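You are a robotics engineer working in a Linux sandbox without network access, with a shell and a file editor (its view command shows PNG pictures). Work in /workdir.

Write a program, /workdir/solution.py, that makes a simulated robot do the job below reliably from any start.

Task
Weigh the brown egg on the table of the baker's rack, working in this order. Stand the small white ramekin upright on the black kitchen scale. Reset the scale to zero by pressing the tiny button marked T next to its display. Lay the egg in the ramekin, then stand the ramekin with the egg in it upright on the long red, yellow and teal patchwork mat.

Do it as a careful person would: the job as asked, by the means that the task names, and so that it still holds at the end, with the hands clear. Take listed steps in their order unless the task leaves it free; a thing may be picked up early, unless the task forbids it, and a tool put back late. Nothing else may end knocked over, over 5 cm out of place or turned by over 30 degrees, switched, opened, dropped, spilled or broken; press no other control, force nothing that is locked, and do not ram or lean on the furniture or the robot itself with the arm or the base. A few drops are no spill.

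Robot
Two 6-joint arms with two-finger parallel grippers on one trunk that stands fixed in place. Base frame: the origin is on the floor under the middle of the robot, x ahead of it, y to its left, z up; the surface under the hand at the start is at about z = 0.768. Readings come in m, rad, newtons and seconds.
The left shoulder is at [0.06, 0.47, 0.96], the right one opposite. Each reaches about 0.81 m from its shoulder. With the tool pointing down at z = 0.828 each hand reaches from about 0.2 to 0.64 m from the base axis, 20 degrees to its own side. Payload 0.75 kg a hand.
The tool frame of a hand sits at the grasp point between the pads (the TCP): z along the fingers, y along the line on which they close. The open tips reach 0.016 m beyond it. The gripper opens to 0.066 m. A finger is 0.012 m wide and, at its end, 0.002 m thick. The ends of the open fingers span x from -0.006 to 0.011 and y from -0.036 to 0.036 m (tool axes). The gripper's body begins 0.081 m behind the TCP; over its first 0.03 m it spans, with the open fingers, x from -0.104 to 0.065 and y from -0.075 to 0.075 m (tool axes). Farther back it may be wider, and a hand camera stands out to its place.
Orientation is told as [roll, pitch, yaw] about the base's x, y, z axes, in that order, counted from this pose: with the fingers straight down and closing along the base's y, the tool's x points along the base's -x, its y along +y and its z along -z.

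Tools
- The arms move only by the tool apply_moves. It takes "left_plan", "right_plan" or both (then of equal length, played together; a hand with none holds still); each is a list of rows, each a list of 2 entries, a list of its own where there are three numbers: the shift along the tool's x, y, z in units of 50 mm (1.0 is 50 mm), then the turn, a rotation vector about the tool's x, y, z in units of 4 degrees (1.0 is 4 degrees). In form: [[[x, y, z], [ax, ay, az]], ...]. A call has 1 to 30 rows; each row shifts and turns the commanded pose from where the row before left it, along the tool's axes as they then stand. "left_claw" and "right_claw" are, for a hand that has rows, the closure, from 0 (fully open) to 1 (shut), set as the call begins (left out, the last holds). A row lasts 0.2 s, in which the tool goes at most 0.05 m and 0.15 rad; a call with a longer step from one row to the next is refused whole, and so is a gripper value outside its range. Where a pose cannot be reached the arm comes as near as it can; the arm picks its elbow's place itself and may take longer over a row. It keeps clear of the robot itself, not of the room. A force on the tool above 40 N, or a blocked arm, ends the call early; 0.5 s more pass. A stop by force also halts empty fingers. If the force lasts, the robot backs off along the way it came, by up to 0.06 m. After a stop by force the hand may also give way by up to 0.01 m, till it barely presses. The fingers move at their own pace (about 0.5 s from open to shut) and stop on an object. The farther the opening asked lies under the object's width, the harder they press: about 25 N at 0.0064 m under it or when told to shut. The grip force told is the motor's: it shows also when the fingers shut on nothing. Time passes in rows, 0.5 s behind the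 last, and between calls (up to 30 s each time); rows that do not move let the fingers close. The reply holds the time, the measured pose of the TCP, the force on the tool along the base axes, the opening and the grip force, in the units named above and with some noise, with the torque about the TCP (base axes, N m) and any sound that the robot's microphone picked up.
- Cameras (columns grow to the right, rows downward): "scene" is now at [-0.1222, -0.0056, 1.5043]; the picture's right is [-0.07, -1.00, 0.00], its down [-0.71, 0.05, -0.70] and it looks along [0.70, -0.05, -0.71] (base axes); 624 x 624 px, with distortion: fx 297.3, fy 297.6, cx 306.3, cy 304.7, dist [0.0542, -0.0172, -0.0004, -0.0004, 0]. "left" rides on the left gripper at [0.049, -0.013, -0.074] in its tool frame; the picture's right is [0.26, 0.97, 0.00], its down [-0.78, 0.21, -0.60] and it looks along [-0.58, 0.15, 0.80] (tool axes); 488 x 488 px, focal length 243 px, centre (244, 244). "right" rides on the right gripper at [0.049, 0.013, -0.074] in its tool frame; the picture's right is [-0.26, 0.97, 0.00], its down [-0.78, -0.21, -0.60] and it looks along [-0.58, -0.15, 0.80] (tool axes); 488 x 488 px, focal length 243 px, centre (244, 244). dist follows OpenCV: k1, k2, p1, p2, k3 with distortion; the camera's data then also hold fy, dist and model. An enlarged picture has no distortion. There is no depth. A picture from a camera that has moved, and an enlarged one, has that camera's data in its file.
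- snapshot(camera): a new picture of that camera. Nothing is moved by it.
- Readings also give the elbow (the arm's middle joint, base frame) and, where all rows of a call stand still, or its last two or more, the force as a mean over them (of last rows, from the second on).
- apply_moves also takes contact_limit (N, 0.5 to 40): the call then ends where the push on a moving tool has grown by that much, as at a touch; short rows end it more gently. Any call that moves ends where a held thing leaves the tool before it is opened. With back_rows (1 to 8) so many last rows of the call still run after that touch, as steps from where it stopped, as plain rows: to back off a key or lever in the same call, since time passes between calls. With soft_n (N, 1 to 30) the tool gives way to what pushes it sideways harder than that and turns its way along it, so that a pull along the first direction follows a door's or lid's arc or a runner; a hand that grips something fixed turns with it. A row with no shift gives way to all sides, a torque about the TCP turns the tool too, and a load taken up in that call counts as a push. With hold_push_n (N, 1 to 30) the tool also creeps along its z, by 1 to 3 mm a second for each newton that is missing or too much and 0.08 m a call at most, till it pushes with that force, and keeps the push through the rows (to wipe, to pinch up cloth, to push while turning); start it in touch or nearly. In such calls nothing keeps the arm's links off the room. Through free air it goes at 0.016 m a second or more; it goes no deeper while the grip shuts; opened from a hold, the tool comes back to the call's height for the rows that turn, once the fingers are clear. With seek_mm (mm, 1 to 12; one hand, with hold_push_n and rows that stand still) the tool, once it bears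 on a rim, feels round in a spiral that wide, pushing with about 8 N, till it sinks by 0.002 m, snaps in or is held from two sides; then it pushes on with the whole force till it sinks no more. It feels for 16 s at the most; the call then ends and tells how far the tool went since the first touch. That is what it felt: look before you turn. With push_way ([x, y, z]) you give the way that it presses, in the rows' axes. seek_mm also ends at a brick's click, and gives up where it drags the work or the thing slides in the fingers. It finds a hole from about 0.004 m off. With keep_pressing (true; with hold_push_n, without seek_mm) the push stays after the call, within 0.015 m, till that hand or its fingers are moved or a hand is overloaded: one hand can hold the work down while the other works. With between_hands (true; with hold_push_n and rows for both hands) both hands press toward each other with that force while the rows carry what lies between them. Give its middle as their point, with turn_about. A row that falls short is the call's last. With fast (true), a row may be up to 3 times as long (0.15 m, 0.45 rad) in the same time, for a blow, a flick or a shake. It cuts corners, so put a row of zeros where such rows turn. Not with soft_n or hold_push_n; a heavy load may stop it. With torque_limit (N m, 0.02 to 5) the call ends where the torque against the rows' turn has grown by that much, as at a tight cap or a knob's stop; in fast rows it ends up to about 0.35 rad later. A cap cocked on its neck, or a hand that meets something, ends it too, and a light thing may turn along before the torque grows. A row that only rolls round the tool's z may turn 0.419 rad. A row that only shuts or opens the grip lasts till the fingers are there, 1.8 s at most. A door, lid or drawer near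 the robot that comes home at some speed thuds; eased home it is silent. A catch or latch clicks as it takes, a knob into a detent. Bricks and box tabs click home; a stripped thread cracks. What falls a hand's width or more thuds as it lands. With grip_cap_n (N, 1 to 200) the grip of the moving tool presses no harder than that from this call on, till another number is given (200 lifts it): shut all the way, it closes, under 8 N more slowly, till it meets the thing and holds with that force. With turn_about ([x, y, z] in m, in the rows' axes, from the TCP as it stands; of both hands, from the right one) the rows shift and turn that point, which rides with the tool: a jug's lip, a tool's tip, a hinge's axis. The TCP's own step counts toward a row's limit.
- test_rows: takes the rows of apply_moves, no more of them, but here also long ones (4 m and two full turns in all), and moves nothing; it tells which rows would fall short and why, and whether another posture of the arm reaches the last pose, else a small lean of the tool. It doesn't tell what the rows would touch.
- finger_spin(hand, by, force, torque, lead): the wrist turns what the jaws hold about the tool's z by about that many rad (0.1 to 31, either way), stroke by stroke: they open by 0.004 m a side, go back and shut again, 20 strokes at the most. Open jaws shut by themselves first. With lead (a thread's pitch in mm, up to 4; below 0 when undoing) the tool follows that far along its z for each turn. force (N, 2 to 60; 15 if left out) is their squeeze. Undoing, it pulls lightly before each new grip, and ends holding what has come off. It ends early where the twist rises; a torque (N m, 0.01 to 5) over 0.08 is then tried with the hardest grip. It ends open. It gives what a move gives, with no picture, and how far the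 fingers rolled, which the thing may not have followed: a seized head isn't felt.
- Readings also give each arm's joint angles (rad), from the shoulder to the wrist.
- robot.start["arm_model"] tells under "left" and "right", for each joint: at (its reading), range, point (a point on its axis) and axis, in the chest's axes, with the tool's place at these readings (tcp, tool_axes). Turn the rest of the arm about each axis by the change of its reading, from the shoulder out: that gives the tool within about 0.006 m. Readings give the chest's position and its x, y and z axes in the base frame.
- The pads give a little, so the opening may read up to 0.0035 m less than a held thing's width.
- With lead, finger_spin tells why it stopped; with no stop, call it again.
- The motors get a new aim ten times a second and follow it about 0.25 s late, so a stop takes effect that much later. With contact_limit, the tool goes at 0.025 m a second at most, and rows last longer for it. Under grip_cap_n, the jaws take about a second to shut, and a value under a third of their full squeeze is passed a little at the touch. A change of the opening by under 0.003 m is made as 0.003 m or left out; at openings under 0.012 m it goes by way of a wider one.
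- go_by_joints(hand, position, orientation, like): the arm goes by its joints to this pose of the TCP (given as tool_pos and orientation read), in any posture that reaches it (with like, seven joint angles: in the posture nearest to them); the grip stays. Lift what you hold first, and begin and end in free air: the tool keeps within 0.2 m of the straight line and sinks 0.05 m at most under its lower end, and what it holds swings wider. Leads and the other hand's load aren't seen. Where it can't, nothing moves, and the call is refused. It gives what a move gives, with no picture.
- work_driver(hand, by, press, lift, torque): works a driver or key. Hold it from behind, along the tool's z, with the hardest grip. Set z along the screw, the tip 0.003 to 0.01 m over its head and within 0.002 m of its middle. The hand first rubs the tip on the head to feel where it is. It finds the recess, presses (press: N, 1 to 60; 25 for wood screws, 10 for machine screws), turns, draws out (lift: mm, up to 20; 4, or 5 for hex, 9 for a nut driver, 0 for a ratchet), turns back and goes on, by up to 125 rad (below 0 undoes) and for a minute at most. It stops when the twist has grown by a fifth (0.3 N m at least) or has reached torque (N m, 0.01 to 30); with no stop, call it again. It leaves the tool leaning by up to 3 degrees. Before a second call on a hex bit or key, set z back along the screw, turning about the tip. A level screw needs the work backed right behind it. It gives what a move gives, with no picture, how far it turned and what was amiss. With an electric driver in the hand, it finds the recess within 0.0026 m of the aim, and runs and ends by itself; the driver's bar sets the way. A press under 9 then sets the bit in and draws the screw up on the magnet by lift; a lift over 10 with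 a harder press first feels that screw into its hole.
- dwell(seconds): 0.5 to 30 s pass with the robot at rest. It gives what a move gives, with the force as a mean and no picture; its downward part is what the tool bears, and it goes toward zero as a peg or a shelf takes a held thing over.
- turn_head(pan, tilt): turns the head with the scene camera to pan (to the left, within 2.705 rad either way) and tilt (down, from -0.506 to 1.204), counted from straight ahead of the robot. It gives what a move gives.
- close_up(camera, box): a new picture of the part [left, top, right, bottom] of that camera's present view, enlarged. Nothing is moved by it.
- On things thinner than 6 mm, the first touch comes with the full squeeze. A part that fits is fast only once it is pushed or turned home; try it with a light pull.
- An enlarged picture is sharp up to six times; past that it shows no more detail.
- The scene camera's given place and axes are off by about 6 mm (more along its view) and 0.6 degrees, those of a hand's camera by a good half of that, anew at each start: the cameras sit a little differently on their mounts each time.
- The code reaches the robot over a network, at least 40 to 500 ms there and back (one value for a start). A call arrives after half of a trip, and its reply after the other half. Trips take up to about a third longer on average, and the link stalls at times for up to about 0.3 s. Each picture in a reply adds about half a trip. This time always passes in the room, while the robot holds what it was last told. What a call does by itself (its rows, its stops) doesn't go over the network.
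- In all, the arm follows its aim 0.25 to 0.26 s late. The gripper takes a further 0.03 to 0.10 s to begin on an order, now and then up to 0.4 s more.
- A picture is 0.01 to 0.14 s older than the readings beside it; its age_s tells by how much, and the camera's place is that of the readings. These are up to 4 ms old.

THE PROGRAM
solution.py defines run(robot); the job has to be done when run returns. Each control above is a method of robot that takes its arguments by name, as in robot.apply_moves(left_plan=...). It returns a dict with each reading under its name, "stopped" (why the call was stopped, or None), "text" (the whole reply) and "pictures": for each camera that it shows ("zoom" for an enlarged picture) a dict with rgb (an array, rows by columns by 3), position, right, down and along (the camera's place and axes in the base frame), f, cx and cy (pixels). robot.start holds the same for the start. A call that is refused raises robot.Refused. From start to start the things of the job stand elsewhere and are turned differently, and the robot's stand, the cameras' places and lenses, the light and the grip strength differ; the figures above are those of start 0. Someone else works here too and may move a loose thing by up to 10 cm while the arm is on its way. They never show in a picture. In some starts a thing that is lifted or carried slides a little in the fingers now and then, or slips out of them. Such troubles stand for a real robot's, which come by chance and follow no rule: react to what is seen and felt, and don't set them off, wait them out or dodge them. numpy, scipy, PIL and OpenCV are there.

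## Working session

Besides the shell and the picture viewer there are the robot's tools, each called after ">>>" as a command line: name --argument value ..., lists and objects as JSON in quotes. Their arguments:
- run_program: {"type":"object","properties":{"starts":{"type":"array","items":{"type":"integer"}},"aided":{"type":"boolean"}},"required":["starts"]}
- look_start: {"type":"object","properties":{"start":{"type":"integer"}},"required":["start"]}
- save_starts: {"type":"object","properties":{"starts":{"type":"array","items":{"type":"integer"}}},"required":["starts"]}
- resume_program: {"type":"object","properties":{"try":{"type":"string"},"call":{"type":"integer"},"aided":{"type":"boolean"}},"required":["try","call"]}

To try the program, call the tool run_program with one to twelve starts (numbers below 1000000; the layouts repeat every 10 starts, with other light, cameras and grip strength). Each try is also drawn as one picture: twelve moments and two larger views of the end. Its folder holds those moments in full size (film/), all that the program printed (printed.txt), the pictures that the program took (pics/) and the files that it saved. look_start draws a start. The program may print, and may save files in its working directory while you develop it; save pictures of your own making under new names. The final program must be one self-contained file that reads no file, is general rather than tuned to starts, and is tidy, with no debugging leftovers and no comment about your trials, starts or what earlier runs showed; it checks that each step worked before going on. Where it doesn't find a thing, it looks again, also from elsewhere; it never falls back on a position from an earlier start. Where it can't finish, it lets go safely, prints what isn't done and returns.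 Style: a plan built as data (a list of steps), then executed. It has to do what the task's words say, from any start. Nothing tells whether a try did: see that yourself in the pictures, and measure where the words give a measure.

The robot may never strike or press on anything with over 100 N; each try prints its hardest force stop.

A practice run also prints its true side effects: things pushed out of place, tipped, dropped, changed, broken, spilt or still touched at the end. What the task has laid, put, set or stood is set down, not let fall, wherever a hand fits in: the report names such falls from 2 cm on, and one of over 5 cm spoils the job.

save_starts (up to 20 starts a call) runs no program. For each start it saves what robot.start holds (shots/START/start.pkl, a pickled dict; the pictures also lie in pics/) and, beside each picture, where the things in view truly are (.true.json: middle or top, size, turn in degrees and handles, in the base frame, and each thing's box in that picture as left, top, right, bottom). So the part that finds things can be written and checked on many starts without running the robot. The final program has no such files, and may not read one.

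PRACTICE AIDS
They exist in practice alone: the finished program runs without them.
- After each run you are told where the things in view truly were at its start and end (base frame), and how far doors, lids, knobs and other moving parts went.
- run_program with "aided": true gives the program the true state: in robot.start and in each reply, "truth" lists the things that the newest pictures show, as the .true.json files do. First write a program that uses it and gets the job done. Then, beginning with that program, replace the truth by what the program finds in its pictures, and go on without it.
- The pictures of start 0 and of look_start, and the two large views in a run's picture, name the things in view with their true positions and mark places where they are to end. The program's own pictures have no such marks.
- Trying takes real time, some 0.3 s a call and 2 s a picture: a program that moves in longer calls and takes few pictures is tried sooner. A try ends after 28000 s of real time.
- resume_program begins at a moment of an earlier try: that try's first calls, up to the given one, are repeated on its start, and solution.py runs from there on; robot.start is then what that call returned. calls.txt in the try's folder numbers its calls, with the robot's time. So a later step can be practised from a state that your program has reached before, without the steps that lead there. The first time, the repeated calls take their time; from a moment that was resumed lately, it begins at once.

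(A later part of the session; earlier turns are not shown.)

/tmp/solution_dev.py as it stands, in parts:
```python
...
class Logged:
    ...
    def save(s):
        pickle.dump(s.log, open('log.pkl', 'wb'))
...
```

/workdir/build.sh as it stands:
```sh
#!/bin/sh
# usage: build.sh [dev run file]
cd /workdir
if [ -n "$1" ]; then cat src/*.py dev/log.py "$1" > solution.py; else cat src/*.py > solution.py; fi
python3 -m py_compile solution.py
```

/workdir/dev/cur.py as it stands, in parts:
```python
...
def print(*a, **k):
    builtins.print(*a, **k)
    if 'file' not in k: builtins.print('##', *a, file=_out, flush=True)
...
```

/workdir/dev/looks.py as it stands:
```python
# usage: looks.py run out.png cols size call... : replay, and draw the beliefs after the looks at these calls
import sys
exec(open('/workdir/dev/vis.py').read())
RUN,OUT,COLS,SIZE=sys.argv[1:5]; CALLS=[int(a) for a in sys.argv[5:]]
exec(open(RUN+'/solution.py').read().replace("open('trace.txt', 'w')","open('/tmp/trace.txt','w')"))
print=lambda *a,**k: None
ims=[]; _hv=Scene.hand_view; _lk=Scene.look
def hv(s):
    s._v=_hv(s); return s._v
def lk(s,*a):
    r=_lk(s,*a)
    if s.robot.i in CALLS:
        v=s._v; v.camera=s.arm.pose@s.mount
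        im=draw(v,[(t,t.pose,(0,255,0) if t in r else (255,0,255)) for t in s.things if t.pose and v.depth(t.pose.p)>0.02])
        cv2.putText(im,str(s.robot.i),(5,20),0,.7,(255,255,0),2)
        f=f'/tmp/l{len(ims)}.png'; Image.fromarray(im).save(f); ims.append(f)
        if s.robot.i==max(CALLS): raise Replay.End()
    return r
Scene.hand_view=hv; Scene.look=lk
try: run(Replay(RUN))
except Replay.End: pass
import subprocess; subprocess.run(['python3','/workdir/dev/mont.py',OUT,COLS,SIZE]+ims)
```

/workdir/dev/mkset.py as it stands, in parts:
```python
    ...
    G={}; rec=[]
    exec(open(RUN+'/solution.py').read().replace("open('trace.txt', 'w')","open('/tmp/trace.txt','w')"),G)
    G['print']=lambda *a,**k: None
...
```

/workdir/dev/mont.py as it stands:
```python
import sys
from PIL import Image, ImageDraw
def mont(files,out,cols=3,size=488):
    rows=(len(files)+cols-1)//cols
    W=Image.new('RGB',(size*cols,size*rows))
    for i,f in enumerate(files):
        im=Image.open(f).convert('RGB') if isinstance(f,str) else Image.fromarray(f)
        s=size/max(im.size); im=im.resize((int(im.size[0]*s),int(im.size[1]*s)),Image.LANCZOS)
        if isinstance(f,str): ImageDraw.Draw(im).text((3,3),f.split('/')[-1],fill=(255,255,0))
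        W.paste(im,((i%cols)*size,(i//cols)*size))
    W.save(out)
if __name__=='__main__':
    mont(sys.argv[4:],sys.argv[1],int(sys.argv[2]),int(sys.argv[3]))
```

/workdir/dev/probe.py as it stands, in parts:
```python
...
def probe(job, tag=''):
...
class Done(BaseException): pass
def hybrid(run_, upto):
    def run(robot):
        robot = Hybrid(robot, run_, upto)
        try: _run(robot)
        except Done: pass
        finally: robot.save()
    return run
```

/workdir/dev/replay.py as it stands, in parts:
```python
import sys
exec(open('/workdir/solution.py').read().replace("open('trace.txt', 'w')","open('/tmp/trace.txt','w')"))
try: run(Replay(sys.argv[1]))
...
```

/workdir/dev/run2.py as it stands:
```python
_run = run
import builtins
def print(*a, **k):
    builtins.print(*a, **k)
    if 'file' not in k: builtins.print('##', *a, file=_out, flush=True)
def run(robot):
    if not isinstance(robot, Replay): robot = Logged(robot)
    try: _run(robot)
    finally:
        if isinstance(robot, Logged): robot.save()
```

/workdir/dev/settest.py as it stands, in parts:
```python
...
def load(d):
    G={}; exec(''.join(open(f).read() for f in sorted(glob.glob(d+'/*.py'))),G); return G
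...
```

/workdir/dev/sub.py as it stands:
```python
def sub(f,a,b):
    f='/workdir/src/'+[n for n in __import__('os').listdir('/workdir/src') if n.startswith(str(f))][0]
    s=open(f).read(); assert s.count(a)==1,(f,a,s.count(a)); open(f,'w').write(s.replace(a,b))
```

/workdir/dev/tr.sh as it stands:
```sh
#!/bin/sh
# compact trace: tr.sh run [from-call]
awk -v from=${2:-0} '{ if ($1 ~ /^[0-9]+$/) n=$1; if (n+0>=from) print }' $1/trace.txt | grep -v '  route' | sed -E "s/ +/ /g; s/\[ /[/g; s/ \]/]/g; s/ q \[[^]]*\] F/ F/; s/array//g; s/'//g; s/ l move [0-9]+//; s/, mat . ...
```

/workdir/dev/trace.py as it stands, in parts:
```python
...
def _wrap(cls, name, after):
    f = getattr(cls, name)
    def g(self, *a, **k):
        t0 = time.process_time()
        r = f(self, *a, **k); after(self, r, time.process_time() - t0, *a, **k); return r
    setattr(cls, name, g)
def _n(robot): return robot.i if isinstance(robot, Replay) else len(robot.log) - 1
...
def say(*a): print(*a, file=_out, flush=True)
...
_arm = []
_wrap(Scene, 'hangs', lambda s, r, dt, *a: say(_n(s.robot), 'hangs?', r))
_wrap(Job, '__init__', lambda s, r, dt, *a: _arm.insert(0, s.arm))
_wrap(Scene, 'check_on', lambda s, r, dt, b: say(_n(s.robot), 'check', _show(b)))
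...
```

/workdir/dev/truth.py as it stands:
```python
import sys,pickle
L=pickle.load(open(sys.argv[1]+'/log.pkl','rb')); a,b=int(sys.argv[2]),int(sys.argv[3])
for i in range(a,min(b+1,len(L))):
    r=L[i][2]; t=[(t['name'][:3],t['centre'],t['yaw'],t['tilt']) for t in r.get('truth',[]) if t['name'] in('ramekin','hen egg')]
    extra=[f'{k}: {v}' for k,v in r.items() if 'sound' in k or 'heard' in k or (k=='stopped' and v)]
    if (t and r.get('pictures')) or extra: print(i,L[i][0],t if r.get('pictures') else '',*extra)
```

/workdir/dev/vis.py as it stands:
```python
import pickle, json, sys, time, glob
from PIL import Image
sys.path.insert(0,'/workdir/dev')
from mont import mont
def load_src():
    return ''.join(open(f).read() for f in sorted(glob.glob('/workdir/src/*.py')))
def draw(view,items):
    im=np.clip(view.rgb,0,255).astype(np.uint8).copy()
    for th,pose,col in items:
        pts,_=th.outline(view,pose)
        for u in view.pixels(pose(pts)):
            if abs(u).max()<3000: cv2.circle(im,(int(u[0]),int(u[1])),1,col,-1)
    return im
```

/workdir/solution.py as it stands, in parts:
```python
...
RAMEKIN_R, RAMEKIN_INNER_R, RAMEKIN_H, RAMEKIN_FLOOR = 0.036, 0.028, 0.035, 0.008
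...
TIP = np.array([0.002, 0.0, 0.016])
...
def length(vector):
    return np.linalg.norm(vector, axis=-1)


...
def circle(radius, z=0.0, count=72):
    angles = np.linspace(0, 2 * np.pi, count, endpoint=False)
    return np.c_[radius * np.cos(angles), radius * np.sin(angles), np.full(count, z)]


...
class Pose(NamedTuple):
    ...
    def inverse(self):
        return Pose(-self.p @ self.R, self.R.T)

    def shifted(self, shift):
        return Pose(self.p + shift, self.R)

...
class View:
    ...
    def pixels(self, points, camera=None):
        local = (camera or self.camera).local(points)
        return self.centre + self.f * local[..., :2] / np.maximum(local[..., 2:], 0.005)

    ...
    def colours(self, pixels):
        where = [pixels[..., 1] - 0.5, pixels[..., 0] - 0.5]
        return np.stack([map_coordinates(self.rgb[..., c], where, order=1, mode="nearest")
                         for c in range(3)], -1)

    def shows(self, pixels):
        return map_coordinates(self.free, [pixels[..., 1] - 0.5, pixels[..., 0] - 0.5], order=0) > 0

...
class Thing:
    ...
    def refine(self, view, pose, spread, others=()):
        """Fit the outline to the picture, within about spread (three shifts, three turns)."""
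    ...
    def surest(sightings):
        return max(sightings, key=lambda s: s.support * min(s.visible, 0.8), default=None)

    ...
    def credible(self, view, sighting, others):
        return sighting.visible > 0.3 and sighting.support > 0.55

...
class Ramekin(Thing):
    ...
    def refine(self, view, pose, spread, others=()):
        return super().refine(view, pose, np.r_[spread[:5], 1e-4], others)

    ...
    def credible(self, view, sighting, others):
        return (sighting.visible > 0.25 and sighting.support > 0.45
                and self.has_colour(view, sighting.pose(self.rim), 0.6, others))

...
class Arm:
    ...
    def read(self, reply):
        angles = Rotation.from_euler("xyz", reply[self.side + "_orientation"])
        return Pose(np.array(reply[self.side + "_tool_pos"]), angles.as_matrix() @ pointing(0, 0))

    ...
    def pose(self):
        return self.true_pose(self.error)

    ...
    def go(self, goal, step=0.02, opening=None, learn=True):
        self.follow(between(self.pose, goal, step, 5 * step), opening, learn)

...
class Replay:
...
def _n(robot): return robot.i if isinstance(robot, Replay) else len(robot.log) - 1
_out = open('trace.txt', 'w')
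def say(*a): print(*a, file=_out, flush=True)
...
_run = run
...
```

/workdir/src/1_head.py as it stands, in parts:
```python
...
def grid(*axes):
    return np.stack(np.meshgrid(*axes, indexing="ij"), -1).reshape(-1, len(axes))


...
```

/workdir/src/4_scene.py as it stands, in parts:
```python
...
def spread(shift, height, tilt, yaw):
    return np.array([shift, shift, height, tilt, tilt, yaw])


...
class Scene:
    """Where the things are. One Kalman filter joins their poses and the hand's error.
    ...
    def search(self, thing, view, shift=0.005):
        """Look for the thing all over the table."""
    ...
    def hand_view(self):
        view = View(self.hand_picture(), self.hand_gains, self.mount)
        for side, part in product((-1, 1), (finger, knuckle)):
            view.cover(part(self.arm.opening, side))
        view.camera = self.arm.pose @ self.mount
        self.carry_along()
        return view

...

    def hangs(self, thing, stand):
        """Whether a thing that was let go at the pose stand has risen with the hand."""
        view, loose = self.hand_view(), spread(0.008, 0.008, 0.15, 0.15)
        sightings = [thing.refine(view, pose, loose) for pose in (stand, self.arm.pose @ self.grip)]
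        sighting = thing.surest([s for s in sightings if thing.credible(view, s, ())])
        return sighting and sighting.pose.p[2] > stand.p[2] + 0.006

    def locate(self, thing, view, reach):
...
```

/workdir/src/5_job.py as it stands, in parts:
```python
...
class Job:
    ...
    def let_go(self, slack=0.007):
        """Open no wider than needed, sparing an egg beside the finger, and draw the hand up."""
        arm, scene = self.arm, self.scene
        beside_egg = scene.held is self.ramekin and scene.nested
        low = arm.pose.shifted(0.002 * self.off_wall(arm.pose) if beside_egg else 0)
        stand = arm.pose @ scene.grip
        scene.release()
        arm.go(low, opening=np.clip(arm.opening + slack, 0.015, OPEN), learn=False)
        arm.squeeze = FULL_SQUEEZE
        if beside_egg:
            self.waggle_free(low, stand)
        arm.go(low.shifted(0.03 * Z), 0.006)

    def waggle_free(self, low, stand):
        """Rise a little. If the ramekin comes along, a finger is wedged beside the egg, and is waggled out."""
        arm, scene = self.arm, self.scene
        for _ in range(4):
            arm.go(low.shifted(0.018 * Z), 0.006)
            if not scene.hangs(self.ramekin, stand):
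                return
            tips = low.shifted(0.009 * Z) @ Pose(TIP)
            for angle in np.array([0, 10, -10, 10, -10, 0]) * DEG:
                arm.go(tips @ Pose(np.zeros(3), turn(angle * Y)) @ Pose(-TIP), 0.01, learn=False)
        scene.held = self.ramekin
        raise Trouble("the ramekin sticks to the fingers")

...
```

View /workdir/m0.png

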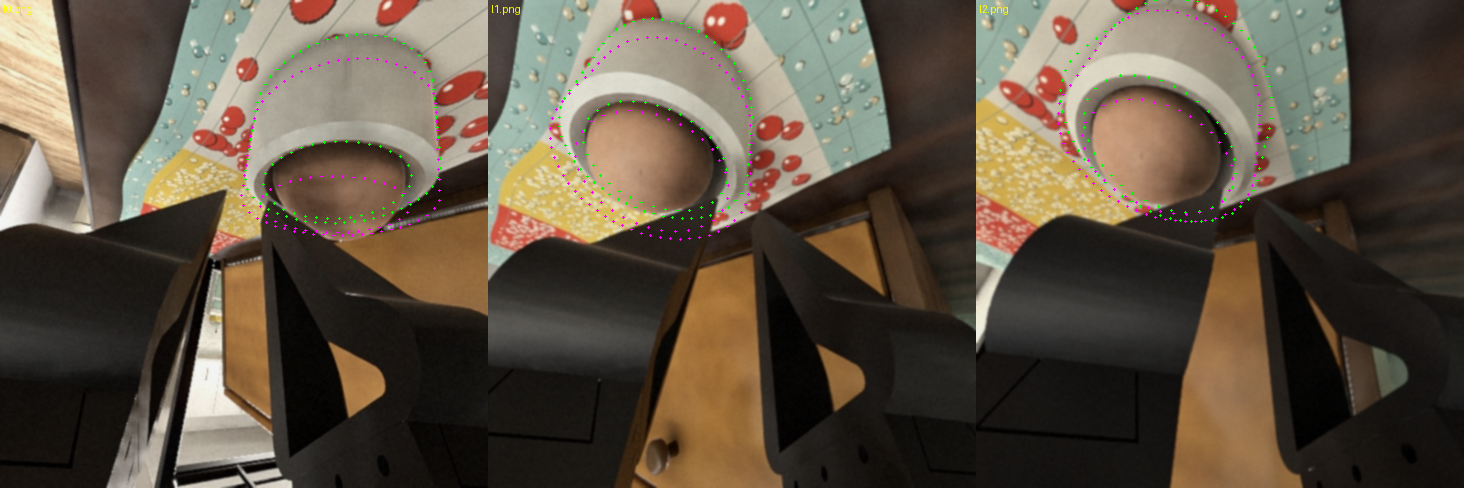

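```bash
cd /workdir; cat dev/hybrid.py dev/probe.py dev/exp_free.py; dev/tr.sh runs/028_start82 140 200 | head -30; sed -n 150,162p runs/028_start82/calls.txt | cut -c1-150
```

```text
class Hybrid(Logged):
    """Answers the first calls from a log, the rest from the live robot."""
    def __init__(s, robot, run, upto):
        Logged.__init__(s, robot)
        s.old = pickle.load(open('/workdir/' + run + '/log.pkl', 'rb')); s.upto = upto
        s.start = s.old[0][2]; s.log = [s.old[0]]
    def __getattr__(s, name):
        live = Logged.__getattr__(s, name)
        def call(**k):
            i = len(s.log)
            if i > s.upto: return live(**k)
            assert s.old[i][0] == name, (i, name, s.old[i][0])
            s.log.append(s.old[i]); return s.old[i][2]
        return call
from PIL import Image
_k = [0]
def probe(job, tag=''):
    s, arm, robot = job.scene, job.arm, job.scene.robot
    v = s.hand_view()
    si = s.ramekin.track(v, 0.02, np.r_[[.02] * 3, .04, .04, .04], [s.egg])
    out = []
    if si:
        side = min((-1, 1), key=lambda side: length(si.pose.local(arm.pose(TIP + side * 0.01 * Y))[:2]))
        for x in (0.007, -0.003):
            q = si.pose.local(arm.pose(np.array([x, side * arm.opening / 2, .016])))
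            out.append('r %.1f z %.1f' % (length(q[:2]) * 1000, q[2] * 1000))
        out.append('lean %.1f' % (si.pose.lean / DEG))
    z = robot.close_up(camera='left', box=[150, 130, 330, 310])
    t = [(t['centre'], t['yaw'], t['tilt']) for t in z.get('truth', []) if t['name'] in ('ramekin', 'hen egg')]
    vz = View(z['pictures']['zoom'], s.hand_gains, s.mount)
    im = np.clip(vz.rgb * 1.3, 0, 255).astype(np.uint8).copy()
    for u in vz.pixels(finger_edges(arm.opening)[0][::3]): cv2.circle(im, (int(u[0]), int(u[1])), 1, (255, 0, 0), -1)
    Image.fromarray(im).save(f'p{_k[0]:02d}.png')
    builtins.print(_k[0], tag, *out, 'w', arm.opening, 'F', arm.reply['left_force'], t); _k[0] += 1
class Done(BaseException): pass
def hybrid(run_, upto):
    def run(robot):
        robot = Hybrid(robot, run_, upto)
        try: _run(robot)
        except Done: pass
        finally: robot.save()
    return run
_let = Job.let_go
_p = builtins.print
def print(*a, **k): pass
def tell(job, tag):
    s = job.scene; v = s.hand_view(); r = s.robot.log[-1][2]
    t = [(t['centre'], t['yaw'], t['tilt']) for t in r.get('truth', []) if t['name'] in ('ramekin', 'hen egg')]
    si = s.ramekin.refine(v, job.arm.pose @ job.g, spread(0.006, 0.006, 0.15, 0.15), [])
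    _p(tag, 'z', round(job.arm.pose.p[2], 4), 'rel', (job.arm.pose.local(si.pose.p) - job.g.p) * 1000, round(si.support, 2), t)
def let_go(self, slack=0.007):
    arm, scene = self.arm, self.scene
    if not scene.nested or scene.held is not self.ramekin: return _let(self, slack)
    self.g = scene.grip
    out = self.off_wall(arm.pose)
    goal = arm.pose.shifted(0.002 * out)
    scene.release()
    arm.go(goal, opening=arm.opening + slack, learn=False); tell(self, 'open')
    up = goal.shifted(0.01 * Z)
    arm.go(up, 0.003); tell(self, 'up')
    STRATEGY(self, arm, goal, up, out)
    raise Done()
Job.let_go = let_go
def wiggle(arm, at, axis, deg, n=2):
    tipped = at @ Pose(TIP); path = []
    for a in (1, -1) * n + (0,): path += between(path[-1] if path else at, tipped @ Pose(np.zeros(3), turn(a * deg * DEG * axis)) @ Pose(-TIP), 0.01, 0.1)
    arm.follow(path, learn=False)
def s_wide(job, arm, goal, up, out):
    arm.go(goal, 0.003); tell(job, 'down')
    g = goal.shifted(0.008 * out)
    arm.go(g, opening=arm.opening + 0.016); tell(job, 'wide')
    for h in (0.01, 0.02):
        arm.go(g.shifted(h * Z), 0.003); tell(job, 'up')
    wiggle(arm, g.shifted(0.02 * Z), Y, 10); tell(job, 'wiggled')
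def s_wig(axis):
    def s(job, arm, goal, up, out):
        for k in range(3):
            wiggle(arm, up, axis, 10); tell(job, 'wiggled')
    return s
142 survey 1.1s [scale [391.6 166.7 788.] y-0 t0, ramekin [500.9 172.1 788.] y93 t0, egg [500.9 172.1 820.] y-27 t41
143 zero? False
## Next: stand the ramekin with the egg on the mat
 choose 1.7s c14.2 az 16 tilt 35 q [-0.85, 0.91, 1.21, 0.77, 0.89, -1.53]
144 [478.5 132.4 892.2] miss [-0.8 2.1 -0.5] F [-0.6, 0.4, -1.2] w 0.066
145 look 0.1s [ramekin [498.4 170.9 788.] y93 t0] e [0.1 -0.1 0. -2.3 -0.3 -0.8] [8.6 12.7 -2.7] 
 choose 1.8s c14.2 az 16 tilt 35 q [-0.86, 0.9, 1.22, 0.78, 0.88, -1.56]
146 [503.5 139.1 858.3] miss [0.9 -1.3 0.6] F [-1.5, 2.3, -2.7] w 0.0211
147 look 0.0s [ramekin [498.3 171.3 788.] y93 t0] e [0.1 -0.1 0.1 -2.3 -0.2 -0.8] [8.8 12.3 -2.2] 
148 [503.4 139.5 843.3] miss [-0.8 0.4 -0.6] F [-5.2, 6.5, -2.1] w 0.0211
149 [503.4 139.5 826.3] miss [1.7 -2.2 4.5] F [-0.3, 0.6, -0.3] w 0.0211
150 grip 200 0.0098 32.9
151 [505.3 137.3 844.9] miss [-0.4 -0.3 -2.3] F [3.0, -2.9, -2.6] w 0.0098
152 look 0.0s [ramekin [499.8 167.4 799.4] y93 t0] e [0.1 -0.1 0.1 -2.3 -0.2 -0.8] [8.8 12.3 -2.2] (([22.7, 30.1, 37.4]), np.float64(29.4))
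## CORRUPT [mat] [55.7 -44.7 0.]
## Trouble: there is no way to stand the ramekin on the mat
153 grip 200 0.0098 33.1
154 [503.3 141.4 845.6] miss [-0.1 -1.2 -0.2] F [10.0, -13.1, -2.6] w 0.0098
155 [503.2 140.2 829.7] miss [-0.1 0.4 1.1] F [-4.6, 5.4, -1.9] w 0.0098
156 [503.6 138.7 830.8] miss [-0.2 1.5 0.4] F [3.1, -4.2, -2.7] w 0.0168
157 [503.6 138.7 860.8] miss [-0.1 0.7 -1.2] F [-2.1, 2.8, -4.5] w 0.0168
158 [250. 330. 990.] miss [1.6 0.2 0.8] F [-5.3, 2.4, -1.8] w 0.0168
163 survey 4.3s [scale [391.6 166.8 788.] y-0 t0, ramekin none, egg none
169 survey 4.3s [scale [388.2 166.6 788.] y-0 t0, ramekin none, egg none
175 survey 4.1s [scale [394.3 166.4 788.] y-0 t0, ramekin none, egg none
181 survey 4.5s [scale [391.6 166.8 788.] y-0 t0, ramekin none, egg none
182 [370. 280. 950.] miss [-0.3 -1.1 -5.9] F [7.5, -7.1, 0.9] w 0.066
184 [370. 120. 950.] miss [1.2 2. -3.6] F [3.9, -4.5, -0.5] w 0.066
186 [370. 80. 950.] miss [-1.3 0.7 -2.7] F [-0.7, 0.9, -2.8] w 0.066
188 [250. 330. 990.] miss [1.6 -0.6 1.2] F [1.7, 0.2, 0.9] w 0.066
150 313.6 s apply_moves
151 315.7 s apply_moves
152 316.0 s snapshot
153 317.1 s apply_moves
154 319.3 s apply_moves
155 321.6 s apply_moves
156 323.4 s apply_moves
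157 326.0 s apply_moves
158 334.9 s apply_moves
159 335.9 s go_by_joints
160 336.1 s close_up
161 336.9 s close_up
162 338.3 s close_up
```

```bash
cd /workdir; cat > t.py <<'EOF'
exec(open('dev/sub.py').read())
sub(4, '''    def hangs(self, thing, stand):
        """Whether a thing that was let go at the pose stand has risen with the hand."""
        view, loose = self.hand_view(), spread(0.008, 0.008, 0.15, 0.15)
        sightings = [thing.refine(view, pose, loose) for pose in (stand, self.arm.pose @ self.grip)]
        sighting = thing.surest([s for s in sightings if thing.credible(view, s, ())])
        return sighting and sighting.pose.p[2] > stand.p[2] + 0.006
''', '''    def ramekin_came_along(self, before):
        """Whether its mouth has kept its place in the picture since the view before, rather than in the room."""
        after = self.hand_view()
        mouth = self.ramekin.pose(np.vstack([circle(r, RAMEKIN_H) for r in np.arange(0.012, RAMEKIN_R, 0.003)]))
        old, new = before.pixels(mouth), after.pixels(mouth)
        clear = before.shows(old) & after.shows(new)
        came, stayed = (abs(after.colours(pixels) - before.colours(old))[clear].sum() for pixels in (old, new))
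        return came < stayed
''')
sub(5, '''        stand = arm.pose @ scene.grip
''', '')
sub(5, '''            self.waggle_free(low, stand)''', '''            self.waggle_free(low)''')
sub(5, '''    def waggle_free(self, low, stand):''', '''    def waggle_free(self, low):''')
sub(5, '''        arm, scene = self.arm, self.scene
        for _ in range(4):
            arm.go(low.shifted(0.018 * Z), 0.006)
            if not scene.hangs(self.ramekin, stand):
''', '''        arm, scene = self.arm, self.scene
        standing = scene.hand_view()
        for _ in range(4):
            arm.go(low.shifted(0.018 * Z), 0.006)
            if not scene.ramekin_came_along(standing):
''')
s=open('dev/trace.py').read()
s=s.replace("""_wrap(Scene, 'hangs', lambda s, r, dt, *a: say(_n(s.robot), 'hangs?', r))""", """_hv = Scene.hand_view
def _hand_view(s):
    s._last = _hv(s); return s._last
Scene.hand_view = _hand_view
def _came(s, r, dt, before):
    after = s._last
    mouth = s.ramekin.pose(np.vstack([circle(r_, RAMEKIN_H) for r_ in np.arange(0.012, RAMEKIN_R, 0.003)]))
    old, new = before.pixels(mouth), after.pixels(mouth)
    clear = before.shows(old) & after.shows(new)
    say(_n(s.robot), 'hangs?', r, [round(float(abs(after.colours(p) - before.colours(old))[clear].mean()), 1) for p in (old, new)], clear.mean().round(2))
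_wrap(Scene, 'ramekin_came_along', _came)""")
open('dev/trace.py','w').write(s)
EOF
python3 t.py
# resume experiment on the wedged state: old program + new methods
python3 - <<'EOF'
import re,textwrap
src4=open('/workdir/src/4_scene.py').read(); src5=open('/workdir/src/5_job.py').read()
def meth(src,name):
    m=re.search(r'\n    def %s\(.*?(?=\n\n    (?:def|#|@))'%name,src,re.S); return textwrap.dedent(m.group(0)[1:])+'\n'
tr=open('/workdir/dev/trace.py').read()
patch=meth(src4,'ramekin_came_along')+'Scene.ramekin_came_along=ramekin_came_along\n'+meth(src5,'let_go')+meth(src5,'waggle_free')
patch+=tr[tr.index('_hv = Scene'):tr.index("_wrap(Job, '__init__'")]
patch+='''
_old_let=Job.let_go
def _let(self,*a):
    if len(self.scene.robot.log)<150: return _old_let(self,*a)
    let_go(self,*a); self.scene.hand_view(); raise Done()
Job.let_go=_let; Job.waggle_free=waggle_free
run=hybrid('runs/028_start82',155)
'''
open('/workdir/solution.py','w').write(open('/workdir/runs/028_start82/solution.py').read()+open('/workdir/dev/hybrid.py').read()+open('/workdir/dev/probe.py').read()+patch)
EOF
python3 -m py_compile solution.py; tail -75 solution.py | head -50
```

```text
    v = s.hand_view()
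    si = s.ramekin.track(v, 0.02, np.r_[[.02] * 3, .04, .04, .04], [s.egg])
    out = []
    if si:
        side = min((-1, 1), key=lambda side: length(si.pose.local(arm.pose(TIP + side * 0.01 * Y))[:2]))
        for x in (0.007, -0.003):
            q = si.pose.local(arm.pose(np.array([x, side * arm.opening / 2, .016])))
            out.append('r %.1f z %.1f' % (length(q[:2]) * 1000, q[2] * 1000))
        out.append('lean %.1f' % (si.pose.lean / DEG))
    z = robot.close_up(camera='left', box=[150, 130, 330, 310])
    t = [(t['centre'], t['yaw'], t['tilt']) for t in z.get('truth', []) if t['name'] in ('ramekin', 'hen egg')]
    vz = View(z['pictures']['zoom'], s.hand_gains, s.mount)
    im = np.clip(vz.rgb * 1.3, 0, 255).astype(np.uint8).copy()
    for u in vz.pixels(finger_edges(arm.opening)[0][::3]): cv2.circle(im, (int(u[0]), int(u[1])), 1, (255, 0, 0), -1)
    Image.fromarray(im).save(f'p{_k[0]:02d}.png')
    builtins.print(_k[0], tag, *out, 'w', arm.opening, 'F', arm.reply['left_force'], t); _k[0] += 1
class Done(BaseException): pass
def hybrid(run_, upto):
    def run(robot):
        robot = Hybrid(robot, run_, upto)
        try: _run(robot)
        except Done: pass
        finally: robot.save()
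    return run
def ramekin_came_along(self, before):
    """Whether its mouth has kept its place in the picture since the view before, rather than in the room."""
    after = self.hand_view()
    mouth = self.ramekin.pose(np.vstack([circle(r, RAMEKIN_H) for r in np.arange(0.012, RAMEKIN_R, 0.003)]))
    old, new = before.pixels(mouth), after.pixels(mouth)
    clear = before.shows(old) & after.shows(new)
    came, stayed = (abs(after.colours(pixels) - before.colours(old))[clear].sum() for pixels in (old, new))
    return came < stayed
Scene.ramekin_came_along=ramekin_came_along
def let_go(self, slack=0.007):
    """Open no wider than needed, sparing an egg beside the finger, and draw the hand up."""
    arm, scene = self.arm, self.scene
    beside_egg = scene.held is self.ramekin and scene.nested
    low = arm.pose.shifted(0.002 * self.off_wall(arm.pose) if beside_egg else 0)
    scene.release()
    arm.go(low, opening=np.clip(arm.opening + slack, 0.015, OPEN), learn=False)
    arm.squeeze = FULL_SQUEEZE
    if beside_egg:
        self.waggle_free(low)
    arm.go(low.shifted(0.03 * Z), 0.006)
def waggle_free(self, low):
    """Rise a little. If the ramekin comes along, a finger is wedged beside the egg, and is waggled out."""
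    arm, scene = self.arm, self.scene
    standing = scene.hand_view()
    for _ in range(4):
        arm.go(low.shifted(0.018 * Z), 0.006)
```

>>> resume_program --try "028_start82" --call 155 --aided true

```text
start 82: the program ran to its end; ended at 376 s after 14 calls; force stops 0; side effects: none; picture: runs/033_start82/film.png
truly, at the start (base frame, m): ramekin middle [0.357, 0.011, 0.787], turned -163.0 degrees; kitchen scale pan top [0.488, 0.16, 0.788], turned -90.0 degrees; kitchen scale tare button middle [0.384, 0.105, 0.789], slid to -0.0 (shut 0.0, open 0.002); hen egg middle [0.494, 0.013, 0.791], turned -23.0 degrees; quilted table mat middle [0.431, -0.283, 0.773], its own corners [[0.502, -0.524, 0.773], [0.501, -0.048, 0.773], [0.363, -0.042, 0.773], [0.364, -0.519, 0.773]], 100% lying open; kitchen scale middle [0.47, 0.16, 0.779], turned -90.0 degrees; bread box door middle [0.564, -0.265, 0.882], turned to -0.0 degrees (shut 0.0, open 92.0); blue canning jar middle [0.615, -0.3, 1.181], turned 90.0 degrees; bread box middle [0.689, -0.265, 0.884], turned -90.0 degrees
truly, at the end (base frame, m): ramekin middle [0.493, 0.165, 0.805], turned -70.0 degrees; kitchen scale pan top [0.488, 0.16, 0.788], turned -90.0 degrees; kitchen scale tare button middle [0.384, 0.105, 0.789], slid to -0.0 (shut 0.0, open 0.002); hen egg middle [0.494, 0.166, 0.819], turned -38.0 degrees; quilted table mat middle [0.431, -0.283, 0.773], its own corners [[0.502, -0.524, 0.773], [0.501, -0.048, 0.773], [0.363, -0.042, 0.773], [0.364, -0.519, 0.773]], 100% lying open; kitchen scale middle [0.47, 0.16, 0.779], turned -90.0 degrees; bread box door middle [0.564, -0.265, 0.882], turned to -0.0 degrees (shut 0.0, open 92.0); mug middle [0.752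, 0.185, 1.172], turned -165.0 degrees; blue canning jar middle [0.615, -0.3, 1.181], turned 90.0 degrees; mug middle [0.751, 0.02, 1.172], turned 180.0 degrees
truly, parts that move: kitchen scale tare button slides from 0 (shut) to 2 (open) mm: -0 at the start, -0 to -0 on the way, -0 at the end; bread box door turns from 0 (shut) to 92 (open) degrees: -0 at the start, -0 to -0 on the way, -0 at the end
Next: stand the ramekin on the scale
CORRUPT ['ramekin'] [70.9 -6.3  0. ]
Trouble: the ramekin isn't where it was
Next: stand the ramekin on the scale
CORRUPT ['scale'] [31.9 24.1  0. ]
Next: reset the scale to zero
CORRUPT ['scale', 'ramekin'] [19.8 33.6  0. ]
Trouble: the scale isn't where it was
Next: stand the ramekin on the scale
Next: reset the scale to zero
Next: lay the egg in the ramekin
CORRUPT ['egg'] [58.  -9.5  0. ]
Trouble: the egg isn't where it was
Next: lay the egg in the ramekin
CORRUPT ['scale', 'ramekin'] [64.3 51.9  0. ]
Trouble: the ramekin isn't where it was
Next: lay the egg in the ramekin
Next: stand the ramekin with the egg on the mat
CORRUPT ['mat'] [ 55.7 -44.7   0. ]
Trouble: there is no way to stand the ramekin on the mat
```

```bash
cd /workdir; dev/tr.sh runs/033_start82 155 200; python3 dev/truth.py runs/033_start82 150 175 | cut -c1-200
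```

```text
155 [503.2 140.2 829.7] miss [-0.1 0.4 1.1] F [-4.6, 5.4, -1.9] w 0.0098
156 [503.6 138.7 830.8] miss [0.3 -0. 0.9] F [7.0, -8.7, -2.1] w 0.0168
158 [503.6 138.7 848.8] miss [-0.6 0.4 -1.1] F [4.9, -6.9, -2.7] w 0.0168
159 hangs? True [50.8, 56.0] 0.52
160 [503.6 138.7 839.8] miss [0.8 0.5 0.8] F [5.3, -7.1, -1.8] w 0.0168
161 [506.1 139.4 840.9] miss [-0.2 1. -0.9] F [-3.0, 4.1, -2.5] w 0.0168
162 [501.4 138. 838.3] miss [0.5 -0.1 1.7] F [-1.1, 0.4, -1.1] w 0.0168
163 [506.1 139.4 840.9] miss [-0.2 -0.2 -0.5] F [6.4, -7.4, -1.3] w 0.0168
164 [501.4 138. 838.3] miss [0.9 0.2 1.1] F [5.4, -6.6, -3.3] w 0.0168
165 [503.6 138.7 839.8] miss [1. 0.8 3.2] F [-3.8, 6.1, -0.6] w 0.0168
166 [503.6 138.7 848.8] miss [1.2 -1.1 0.9] F [4.3, -5.2, -0.7] w 0.0168
167 hangs? False [77.4, 46.7] 0.52
168 [503.6 138.7 860.8] miss [0.9 -0.9 0.4] F [-3.5, 3.4, -1.5] w 0.0168
152 snapshot [('ram', [0.494, 0.161, 0.817], -68.0, 0), ('hen', [0.495, 0.161, 0.831], -36.0, 49)]
157 snapshot [('ram', [0.493, 0.166, 0.806], -69.0, 0), ('hen', [0.494, 0.166, 0.819], -37.0, 49)]
159 snapshot [('ram', [0.493, 0.161, 0.816], -68.0, 15), ('hen', [0.493, 0.165, 0.829], -43.0, 44)]
167 snapshot [('ram', [0.493, 0.165, 0.805], -70.0, 0), ('hen', [0.494, 0.166, 0.819], -38.0, 49)]
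169 snapshot [('ram', [0.493, 0.165, 0.805], -70.0, 0), ('hen', [0.494, 0.166, 0.819], -38.0, 49)]
```

```bash
cd /workdir; ls runs/033_start82/pics | head -20; python3 dev/mont.py m0.png 3 488 $(ls runs/033_start82/pics/*left.png | tail -14 | head -0) $(python3 - <<'EOF'
import pickle
from PIL import Image
L=pickle.load(open('/workdir/runs/033_start82/log.pkl','rb'))
for i in (157,159,167):
    Image.fromarray(L[i][2]['pictures']['left']['rgb']).save(f'/tmp/q{i}.png'); print(f'/tmp/q{i}.png')
EOF
)
```

```text
193_left.json
193_left.png
195_left.json
195_left.png
204_left.json
204_left.png
206_left.json
206_left.png
```

View /workdir/m0.png

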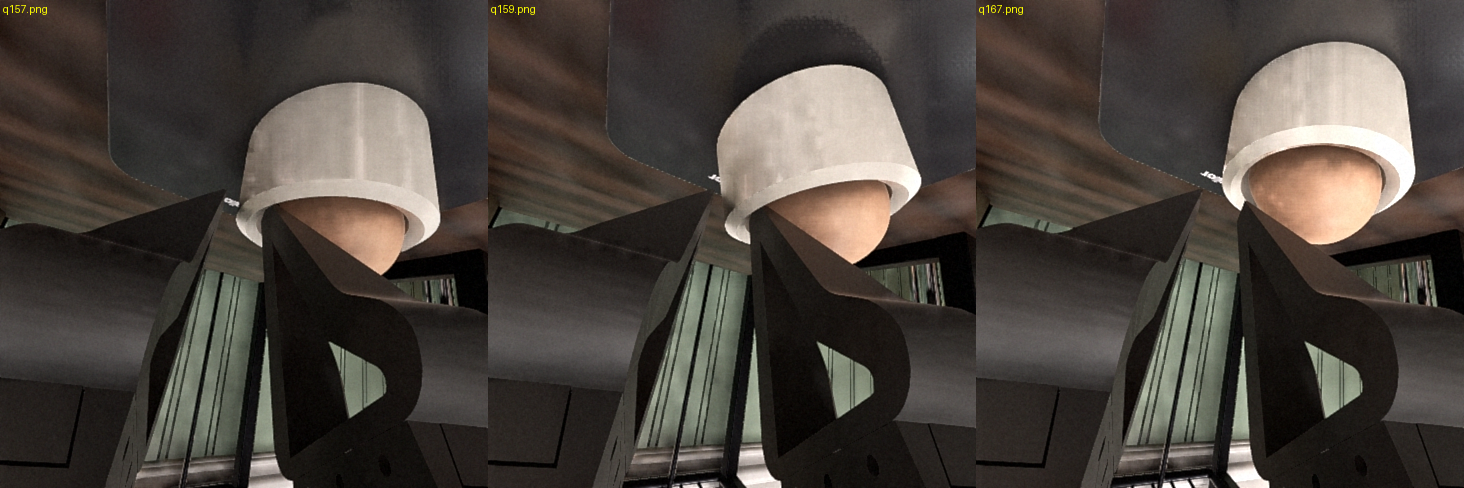

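```bash
cd /workdir; cat > t.py <<'EOF'
import sys,builtins
P=builtins.print
src=open('runs/033_start82/solution.py').read().replace("open('trace.txt', 'w')","open('/tmp/trace.txt','w')").replace("run=hybrid('runs/028_start82',155)","")
exec(src)
print=lambda *a,**k: None
_c=Scene.ramekin_came_along
def c(self,before):
    r=_c(self,before); after=self._last
    tip=before.camera@self.mount.inverse()
    for near in (0.025,0.035,0.045,0.1):
      for radii in (np.arange(0.012,0.036,0.003),np.arange(0.022,0.043,0.002)):
        pts=self.ramekin.pose(np.vstack([circle(r_,RAMEKIN_H) for r_ in radii]))
        pts=pts[length(pts-tip(TIP))<near]
        old,new=before.pixels(pts),after.pixels(pts)
        clear=before.shows(old)&after.shows(new)
        P(r,near,len(radii),clear.sum(),[round(float(abs(after.colours(p)-before.colours(old))[clear].mean()),1) for p in (old,new)])
    P(self.ramekin.pose.p, np.median(new-old,0))
    return r
Scene.ramekin_came_along=c
try: _run(Replay('runs/033_start82'))
except (Replay.End,Done): pass
EOF
python3 t.py
```

```text
(no output)
```

```bash
cd /workdir; sed -i 's/except (Replay.End,Done): pass/except (Replay.End,Done) as e: P(repr(e))/' t.py; python3 t.py; grep -n "len(self.scene.robot.log)" runs/033_start82/solution.py
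```

```text
End('37 snapshot')
1793:    if len(self.scene.robot.log)<150: return _old_let(self,*a)
```

```bash
cd /workdir; sed -i 's/^exec(src)/exec(src.replace("len(self.scene.robot.log)<150","self.scene.robot.i<150"))/' t.py; python3 t.py
```

```text
True 0.025 8 43 [18.4, 48.4]
True 0.025 11 106 [21.5, 48.3]
True 0.035 8 91 [29.2, 75.3]
True 0.035 11 162 [24.5, 53.3]
True 0.045 8 162 [41.7, 72.4]
True 0.045 11 218 [34.0, 55.4]
True 0.1 8 299 [50.8, 56.0]
True 0.1 11 460 [50.5, 44.2]
[0.5 0.2 0.8] [  0.3 -35. ]
False 0.025 8 41 [71.2, 55.7]
False 0.025 11 104 [51.5, 50.9]
False 0.035 8 89 [70.1, 50.3]
False 0.035 11 158 [51.3, 48.5]
False 0.045 8 160 [71.0, 50.0]
False 0.045 11 214 [54.8, 45.6]
False 0.1 8 297 [77.4, 46.7]
False 0.1 11 456 [66.6, 42.1]
[0.5 0.2 0.8] [  7.  -39.4]
Done()
```

```bash
cd /workdir; sed -i 's/\[round(float(abs(after.colours(p)-before.colours(old))\[clear\].mean()),1) for p in (old,new)\]/[round(float(min(abs(after.colours(p+s)-before.colours(old))[clear].mean() for s in grid(*[np.arange(-10,11,2)]*2))),1) for p in (old,new)]/' t.py; python3 t.py
```

```text
True 0.025 8 43 [16.9, 44.8]
True 0.025 11 106 [19.8, 45.5]
True 0.035 8 91 [25.9, 68.4]
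True 0.035 11 162 [23.1, 48.9]
True 0.045 8 162 [32.4, 59.5]
True 0.045 11 218 [32.6, 51.1]
True 0.1 8 299 [38.3, 46.8]
True 0.1 11 460 [43.7, 42.2]
[0.5 0.2 0.8] [  0.3 -35. ]
False 0.025 8 41 [65.6, 40.3]
False 0.025 11 104 [48.8, 36.8]
False 0.035 8 89 [56.4, 40.0]
False 0.035 11 158 [49.0, 40.2]
False 0.045 8 160 [60.0, 37.6]
False 0.045 11 214 [52.3, 38.1]
False 0.1 8 297 [64.0, 38.5]
False 0.1 11 456 [58.7, 36.3]
[0.5 0.2 0.8] [  7.  -39.4]
Done()
```

```bash
cd /workdir; python3 - <<'EOF'
s=open('t.py').read()
a=s.index("[round(float(min"); b=s.index("for p in (old,new)]")
s=s[:a]+"[[round(float(max(np.corrcoef(after.colours(p+s)[clear].ravel(),before.colours(old)[clear].ravel())[0,1] for s in G)),2) for G in ([0],grid(*[np.arange(-8,9,2)]*2))] "+s[b:]
s=s.replace("    P(self.ramekin.pose.p,","""    from PIL import Image
    ims=[]
    for v,px in ((before,old),(after,new)):
        im=np.clip(v.rgb,0,255).astype(np.uint8).copy()
        for u in px[clear]: cv2.circle(im,(int(u[0]),int(u[1])),0,(0,255,0),-1)
        ims.append(im)
    Image.fromarray(np.hstack(ims)).save('m%d.png'%int(r))
    P(self.ramekin.pose.p,""")
open('t.py','w').write(s)
EOF
python3 t.py
```

```text
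True 0.025 8 43 [[0.89, 0.92], [-0.41, -0.13]]
True 0.025 11 106 [[0.81, 0.83], [0.2, 0.37]]
True 0.035 8 91 [[0.75, 0.77], [-0.42, -0.26]]
True 0.035 11 162 [[0.79, 0.8], [0.26, 0.37]]
True 0.045 8 162 [[0.55, 0.64], [-0.27, -0.09]]
True 0.045 11 218 [[0.65, 0.67], [0.33, 0.41]]
True 0.1 8 299 [[0.33, 0.5], [-0.0, 0.19]]
True 0.1 11 460 [[0.45, 0.54], [0.55, 0.59]]
[0.5 0.2 0.8] [  0.3 -35. ]
False 0.025 8 41 [[-0.12, 0.09], [0.87, 0.88]]
False 0.025 11 104 [[0.08, 0.12], [0.78, 0.79]]
False 0.035 8 89 [[-0.21, -0.01], [0.88, 0.93]]
False 0.035 11 158 [[0.1, 0.17], [0.8, 0.85]]
False 0.045 8 160 [[0.11, 0.2], [0.85, 0.94]]
False 0.045 11 214 [[0.18, 0.24], [0.83, 0.88]]
False 0.1 8 297 [[-0.06, 0.14], [0.87, 0.94]]
False 0.1 11 456 [[0.21, 0.29], [0.82, 0.9]]
[0.5 0.2 0.8] [  7.  -39.4]
Done()
```

View /workdir/m0.png

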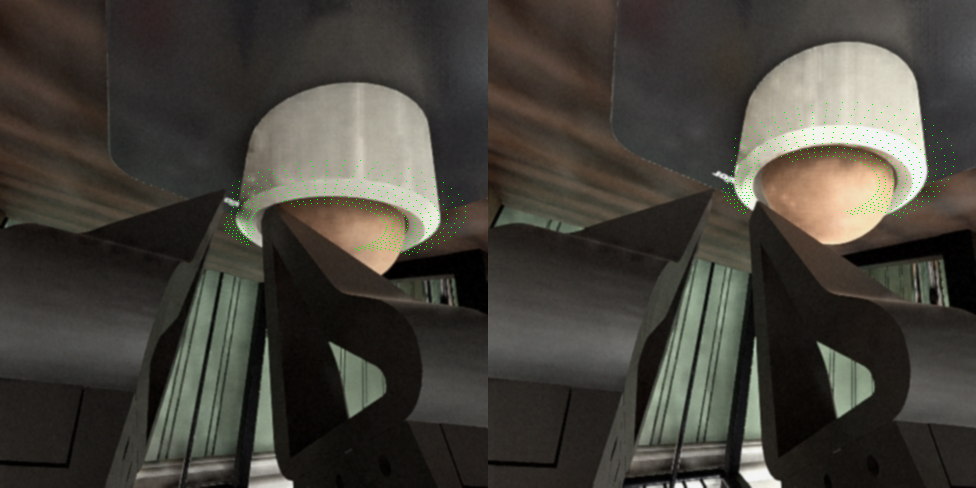

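```bash
cd /workdir; cat > t.py <<'EOF'
exec(open('dev/sub.py').read())
sub(4, '''        """Whether its mouth has kept its place in the picture since the view before, rather than in the room."""
        after = self.hand_view()
        mouth = self.ramekin.pose(np.vstack([circle(r, RAMEKIN_H) for r in np.arange(0.012, RAMEKIN_R, 0.003)]))
        old, new = before.pixels(mouth), after.pixels(mouth)
        clear = before.shows(old) & after.shows(new)
        came, stayed = (abs(after.colours(pixels) - before.colours(old))[clear].sum() for pixels in (old, new))
        return came < stayed
''', '''        """Whether the rim by the fingers has kept its place in the picture, rather than in the room."""
        after = self.hand_view()
        mouth = self.ramekin.pose(np.vstack([circle(r, RAMEKIN_H) for r in np.arange(0.012, RAMEKIN_R, 0.003)]))
        mouth = mouth[before.shows(before.pixels(mouth)) & after.shows(after.pixels(mouth))]
        near = mouth[np.argsort(length(mouth - self.arm.pose(TIP)))[:100]]
        was = before.colours(before.pixels(near)).ravel()
        came, stayed = (np.corrcoef(was, after.colours(view.pixels(near)).ravel())[0, 1] for view in (before, after))
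        return came > stayed
''')
s=open('dev/trace.py').read()
a=s.index("    old, new = before.pixels(mouth)"); b=s.index("_wrap(Scene, 'ramekin_came_along'")
s=s[:a]+'''    mouth = mouth[before.shows(before.pixels(mouth)) & after.shows(after.pixels(mouth))]
    near = mouth[np.argsort(length(mouth - s.arm.pose(TIP)))[:100]]
    was = before.colours(before.pixels(near)).ravel()
    say(_n(s.robot), 'hangs?', r, [round(float(np.corrcoef(was, after.colours(view.pixels(near)).ravel())[0, 1]), 2) for view in (before, after)], len(mouth))
'''+s[b:]
open('dev/trace.py','w').write(s)
EOF
python3 t.py; cat dev/trace.py dev/run2.py > dev/cur.py; ./build.sh dev/cur.py
cat > t.py <<'EOF'
import re,textwrap,builtins
P=builtins.print
src=open('runs/033_start82/solution.py').read().replace("open('trace.txt', 'w')","open('/tmp/trace.txt','w')").replace("run=hybrid('runs/028_start82',155)","")
exec(src.replace("len(self.scene.robot.log)<150","self.scene.robot.i<150"))
print=lambda *a,**k: None
m=re.search(r'\n    def ramekin_came_along\(.*?(?=\n\n    (?:def|#|@))',open('src/4_scene.py').read(),re.S)
exec(textwrap.dedent(m.group(0)[1:]).replace("return came","P(came,stayed); return came"))
Scene.ramekin_came_along=ramekin_came_along
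try: _run(Replay('runs/033_start82'))
except (Replay.End,Done) as e: P(repr(e))
EOF
python3 t.py
```

```text
0.6945358927133404 -0.38432592973485935
-0.175690791063684 0.8591280735819011
Done()
```

```bash
cd /workdir; python3 dev/looks.py runs/028_start89 m0.png 4 400 72 78 80 95 97 102 105 111; python3 dev/truth.py runs/028_start89 60 115 | cut -c1-200; dev/tr.sh runs/028_start89 55 200 | head -22
```

```text
60 close_up [('ram', [0.542, 0.209, 0.805], 49.0, 0), ('hen', [0.69, 0.09, 0.791], -98.0, 0)]
61 close_up [('ram', [0.542, 0.209, 0.805], 49.0, 0), ('hen', [0.69, 0.09, 0.791], -98.0, 0)]
64 snapshot [('ram', [0.542, 0.209, 0.805], 49.0, 0), ('hen', [0.69, 0.09, 0.791], -98.0, 0)]
66 snapshot [('ram', [0.542, 0.209, 0.805], 49.0, 0), ('hen', [0.69, 0.09, 0.791], -98.0, 0)]
68 snapshot [('ram', [0.542, 0.209, 0.805], 49.0, 0), ('hen', [0.69, 0.09, 0.791], -98.0, 0)]
72 snapshot [('ram', [0.542, 0.209, 0.805], 49.0, 0), ('hen', [0.69, 0.091, 0.804], -98.0, 1)]
78 snapshot [('ram', [0.542, 0.209, 0.805], 49.0, 0), ('hen', [0.508, 0.097, 0.789], 154.0, 25)]
80 snapshot [('ram', [0.542, 0.209, 0.805], 49.0, 0), ('hen', [0.508, 0.097, 0.789], 154.0, 25)]
90 close_up [('ram', [0.542, 0.209, 0.805], 49.0, 0), ('hen', [0.508, 0.097, 0.789], 154.0, 25)]
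91 close_up [('ram', [0.542, 0.209, 0.805], 49.0, 0), ('hen', [0.508, 0.097, 0.789], 154.0, 25)]
92 close_up [('ram', [0.542, 0.209, 0.805], 49.0, 0), ('hen', [0.508, 0.097, 0.789], 154.0, 25)]
93 close_up [('ram', [0.542, 0.209, 0.805], 49.0, 0), ('hen', [0.508, 0.097, 0.789], 154.0, 25)]
95 snapshot [('ram', [0.542, 0.209, 0.805], 49.0, 0), ('hen', [0.508, 0.097, 0.789], 154.0, 25)]
97 snapshot [('ram', [0.542, 0.209, 0.805], 49.0, 0), ('hen', [0.508, 0.097, 0.789], 154.0, 25)]
102 snapshot [('ram', [0.542, 0.209, 0.805], 49.0, 0), ('hen', [0.508, 0.097, 0.789], 154.0, 25)]
105 snapshot [('ram', [0.542, 0.209, 0.805], 49.0, 0), ('hen', [0.507, 0.097, 0.803], 154.0, 25)]
111 snapshot [('ram', [0.542, 0.209, 0.805], 49.0, 0), ('hen', [0.464, 0.04, 0.789], -53.0, 25)]
113 snapshot [('ram', [0.542, 0.209, 0.805], 49.0, 0), ('hen', [0.464, 0.04, 0.789], -53.0, 25)]
115 snapshot [('ram', [0.542, 0.209, 0.805], 49.0, 0), ('hen', [0.464, 0.04, 0.789], -53.0, 25)]
55 [442. 132.9 795.9] miss [-0.7 -0. 7.2] F [5.0, -4.7, 10.4] w 0.0
56 [442. 132.9 831.9] miss [-0.8 0.7 1.2] F [3.6, -2.0, 0.2] w 0.0
57 [250. 330. 990.] miss [-1.9 -0.1 1.] F [-0.8, 0.2, 1.4] w 0.0
 filled False 0.007
60 survey 2.8s [scale [437.8 219.3 788.] y0 t0, ramekin [546.2 219.2 788.] y35 t0, egg [697.3 100.5 791.2] y-85 t0
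61 zero? True
## Next: lay the egg in the ramekin
## CORRUPT [egg] [19.1 -37.2 0.]
 choose 1.0s c45.2 az -18 tilt 60 q [-0.6, 1.41, 0.53, 0.97, 0.31, -1.2]
63 [668.9 78.4 849.] miss [0.7 -2.6 -1.6] F [0.6, 0.2, -2.0] w 0.0659
64 look 0.2s [egg [702. 69.3 791.8] y-92 t6] e [-1. 0.2 -0.1 2.4 0.6 3.] [17.7 -20.3 -2.6] 
 choose 1.0s c27.9 az -17 tilt 52 q [-0.6, 1.32, 0.63, 0.7, 0.38, -0.96]
65 [697.5 70.6 822.9] miss [1.9 -0.7 2.2] F [0.3, 0.8, -0.5] w 0.0659
66 look 0.1s [egg [702.1 69.2 791.8] y-92 t7] e [-1. 0.2 -0.2 2.5 0.7 3.] [17.5 -20.2 -2.4] 
67 [697.6 70.6 797.9] miss [-0.6 -0.1 1.9] F [-12.1, 10.3, 1.9] w 0.0659
68 look 0.1s [egg [702.1 69.1 791.7] y-92 t7] e [-1. 0.1 -0.2 2.1 0.8 2.6] [17.9 -20.1 -2.4] 
69 grip 10 0.0551 8.6
70 [698.4 70.7 816.2] miss [-0.4 0.4 -5.2] F [10.2, -8.6, -5.4] w 0.0551
71 [698.4 70.7 816.2] miss [0.3 1.1 -1.6] F [5.1, -4.5, -2.6] w 0.0551
72 look 0.1s [egg [702.4 70.1 804.5] y-101 t12] e [-1. 0.1 -0.2 2.1 0.8 2.6] [17.9 -20.1 -2.4] (([6.3, 0.1, 9.8]), np.float64(-0.7))
 choose 0.5s c4.5 az -125 tilt 22 q [-0.57, 1.12, 0.81, -0.44, 1.13, 1.73]
73 [517.4 68.9 814.5] miss [0.6 1.2 2.] F [-14.4, 7.7, -3.1] w 0.0551
```

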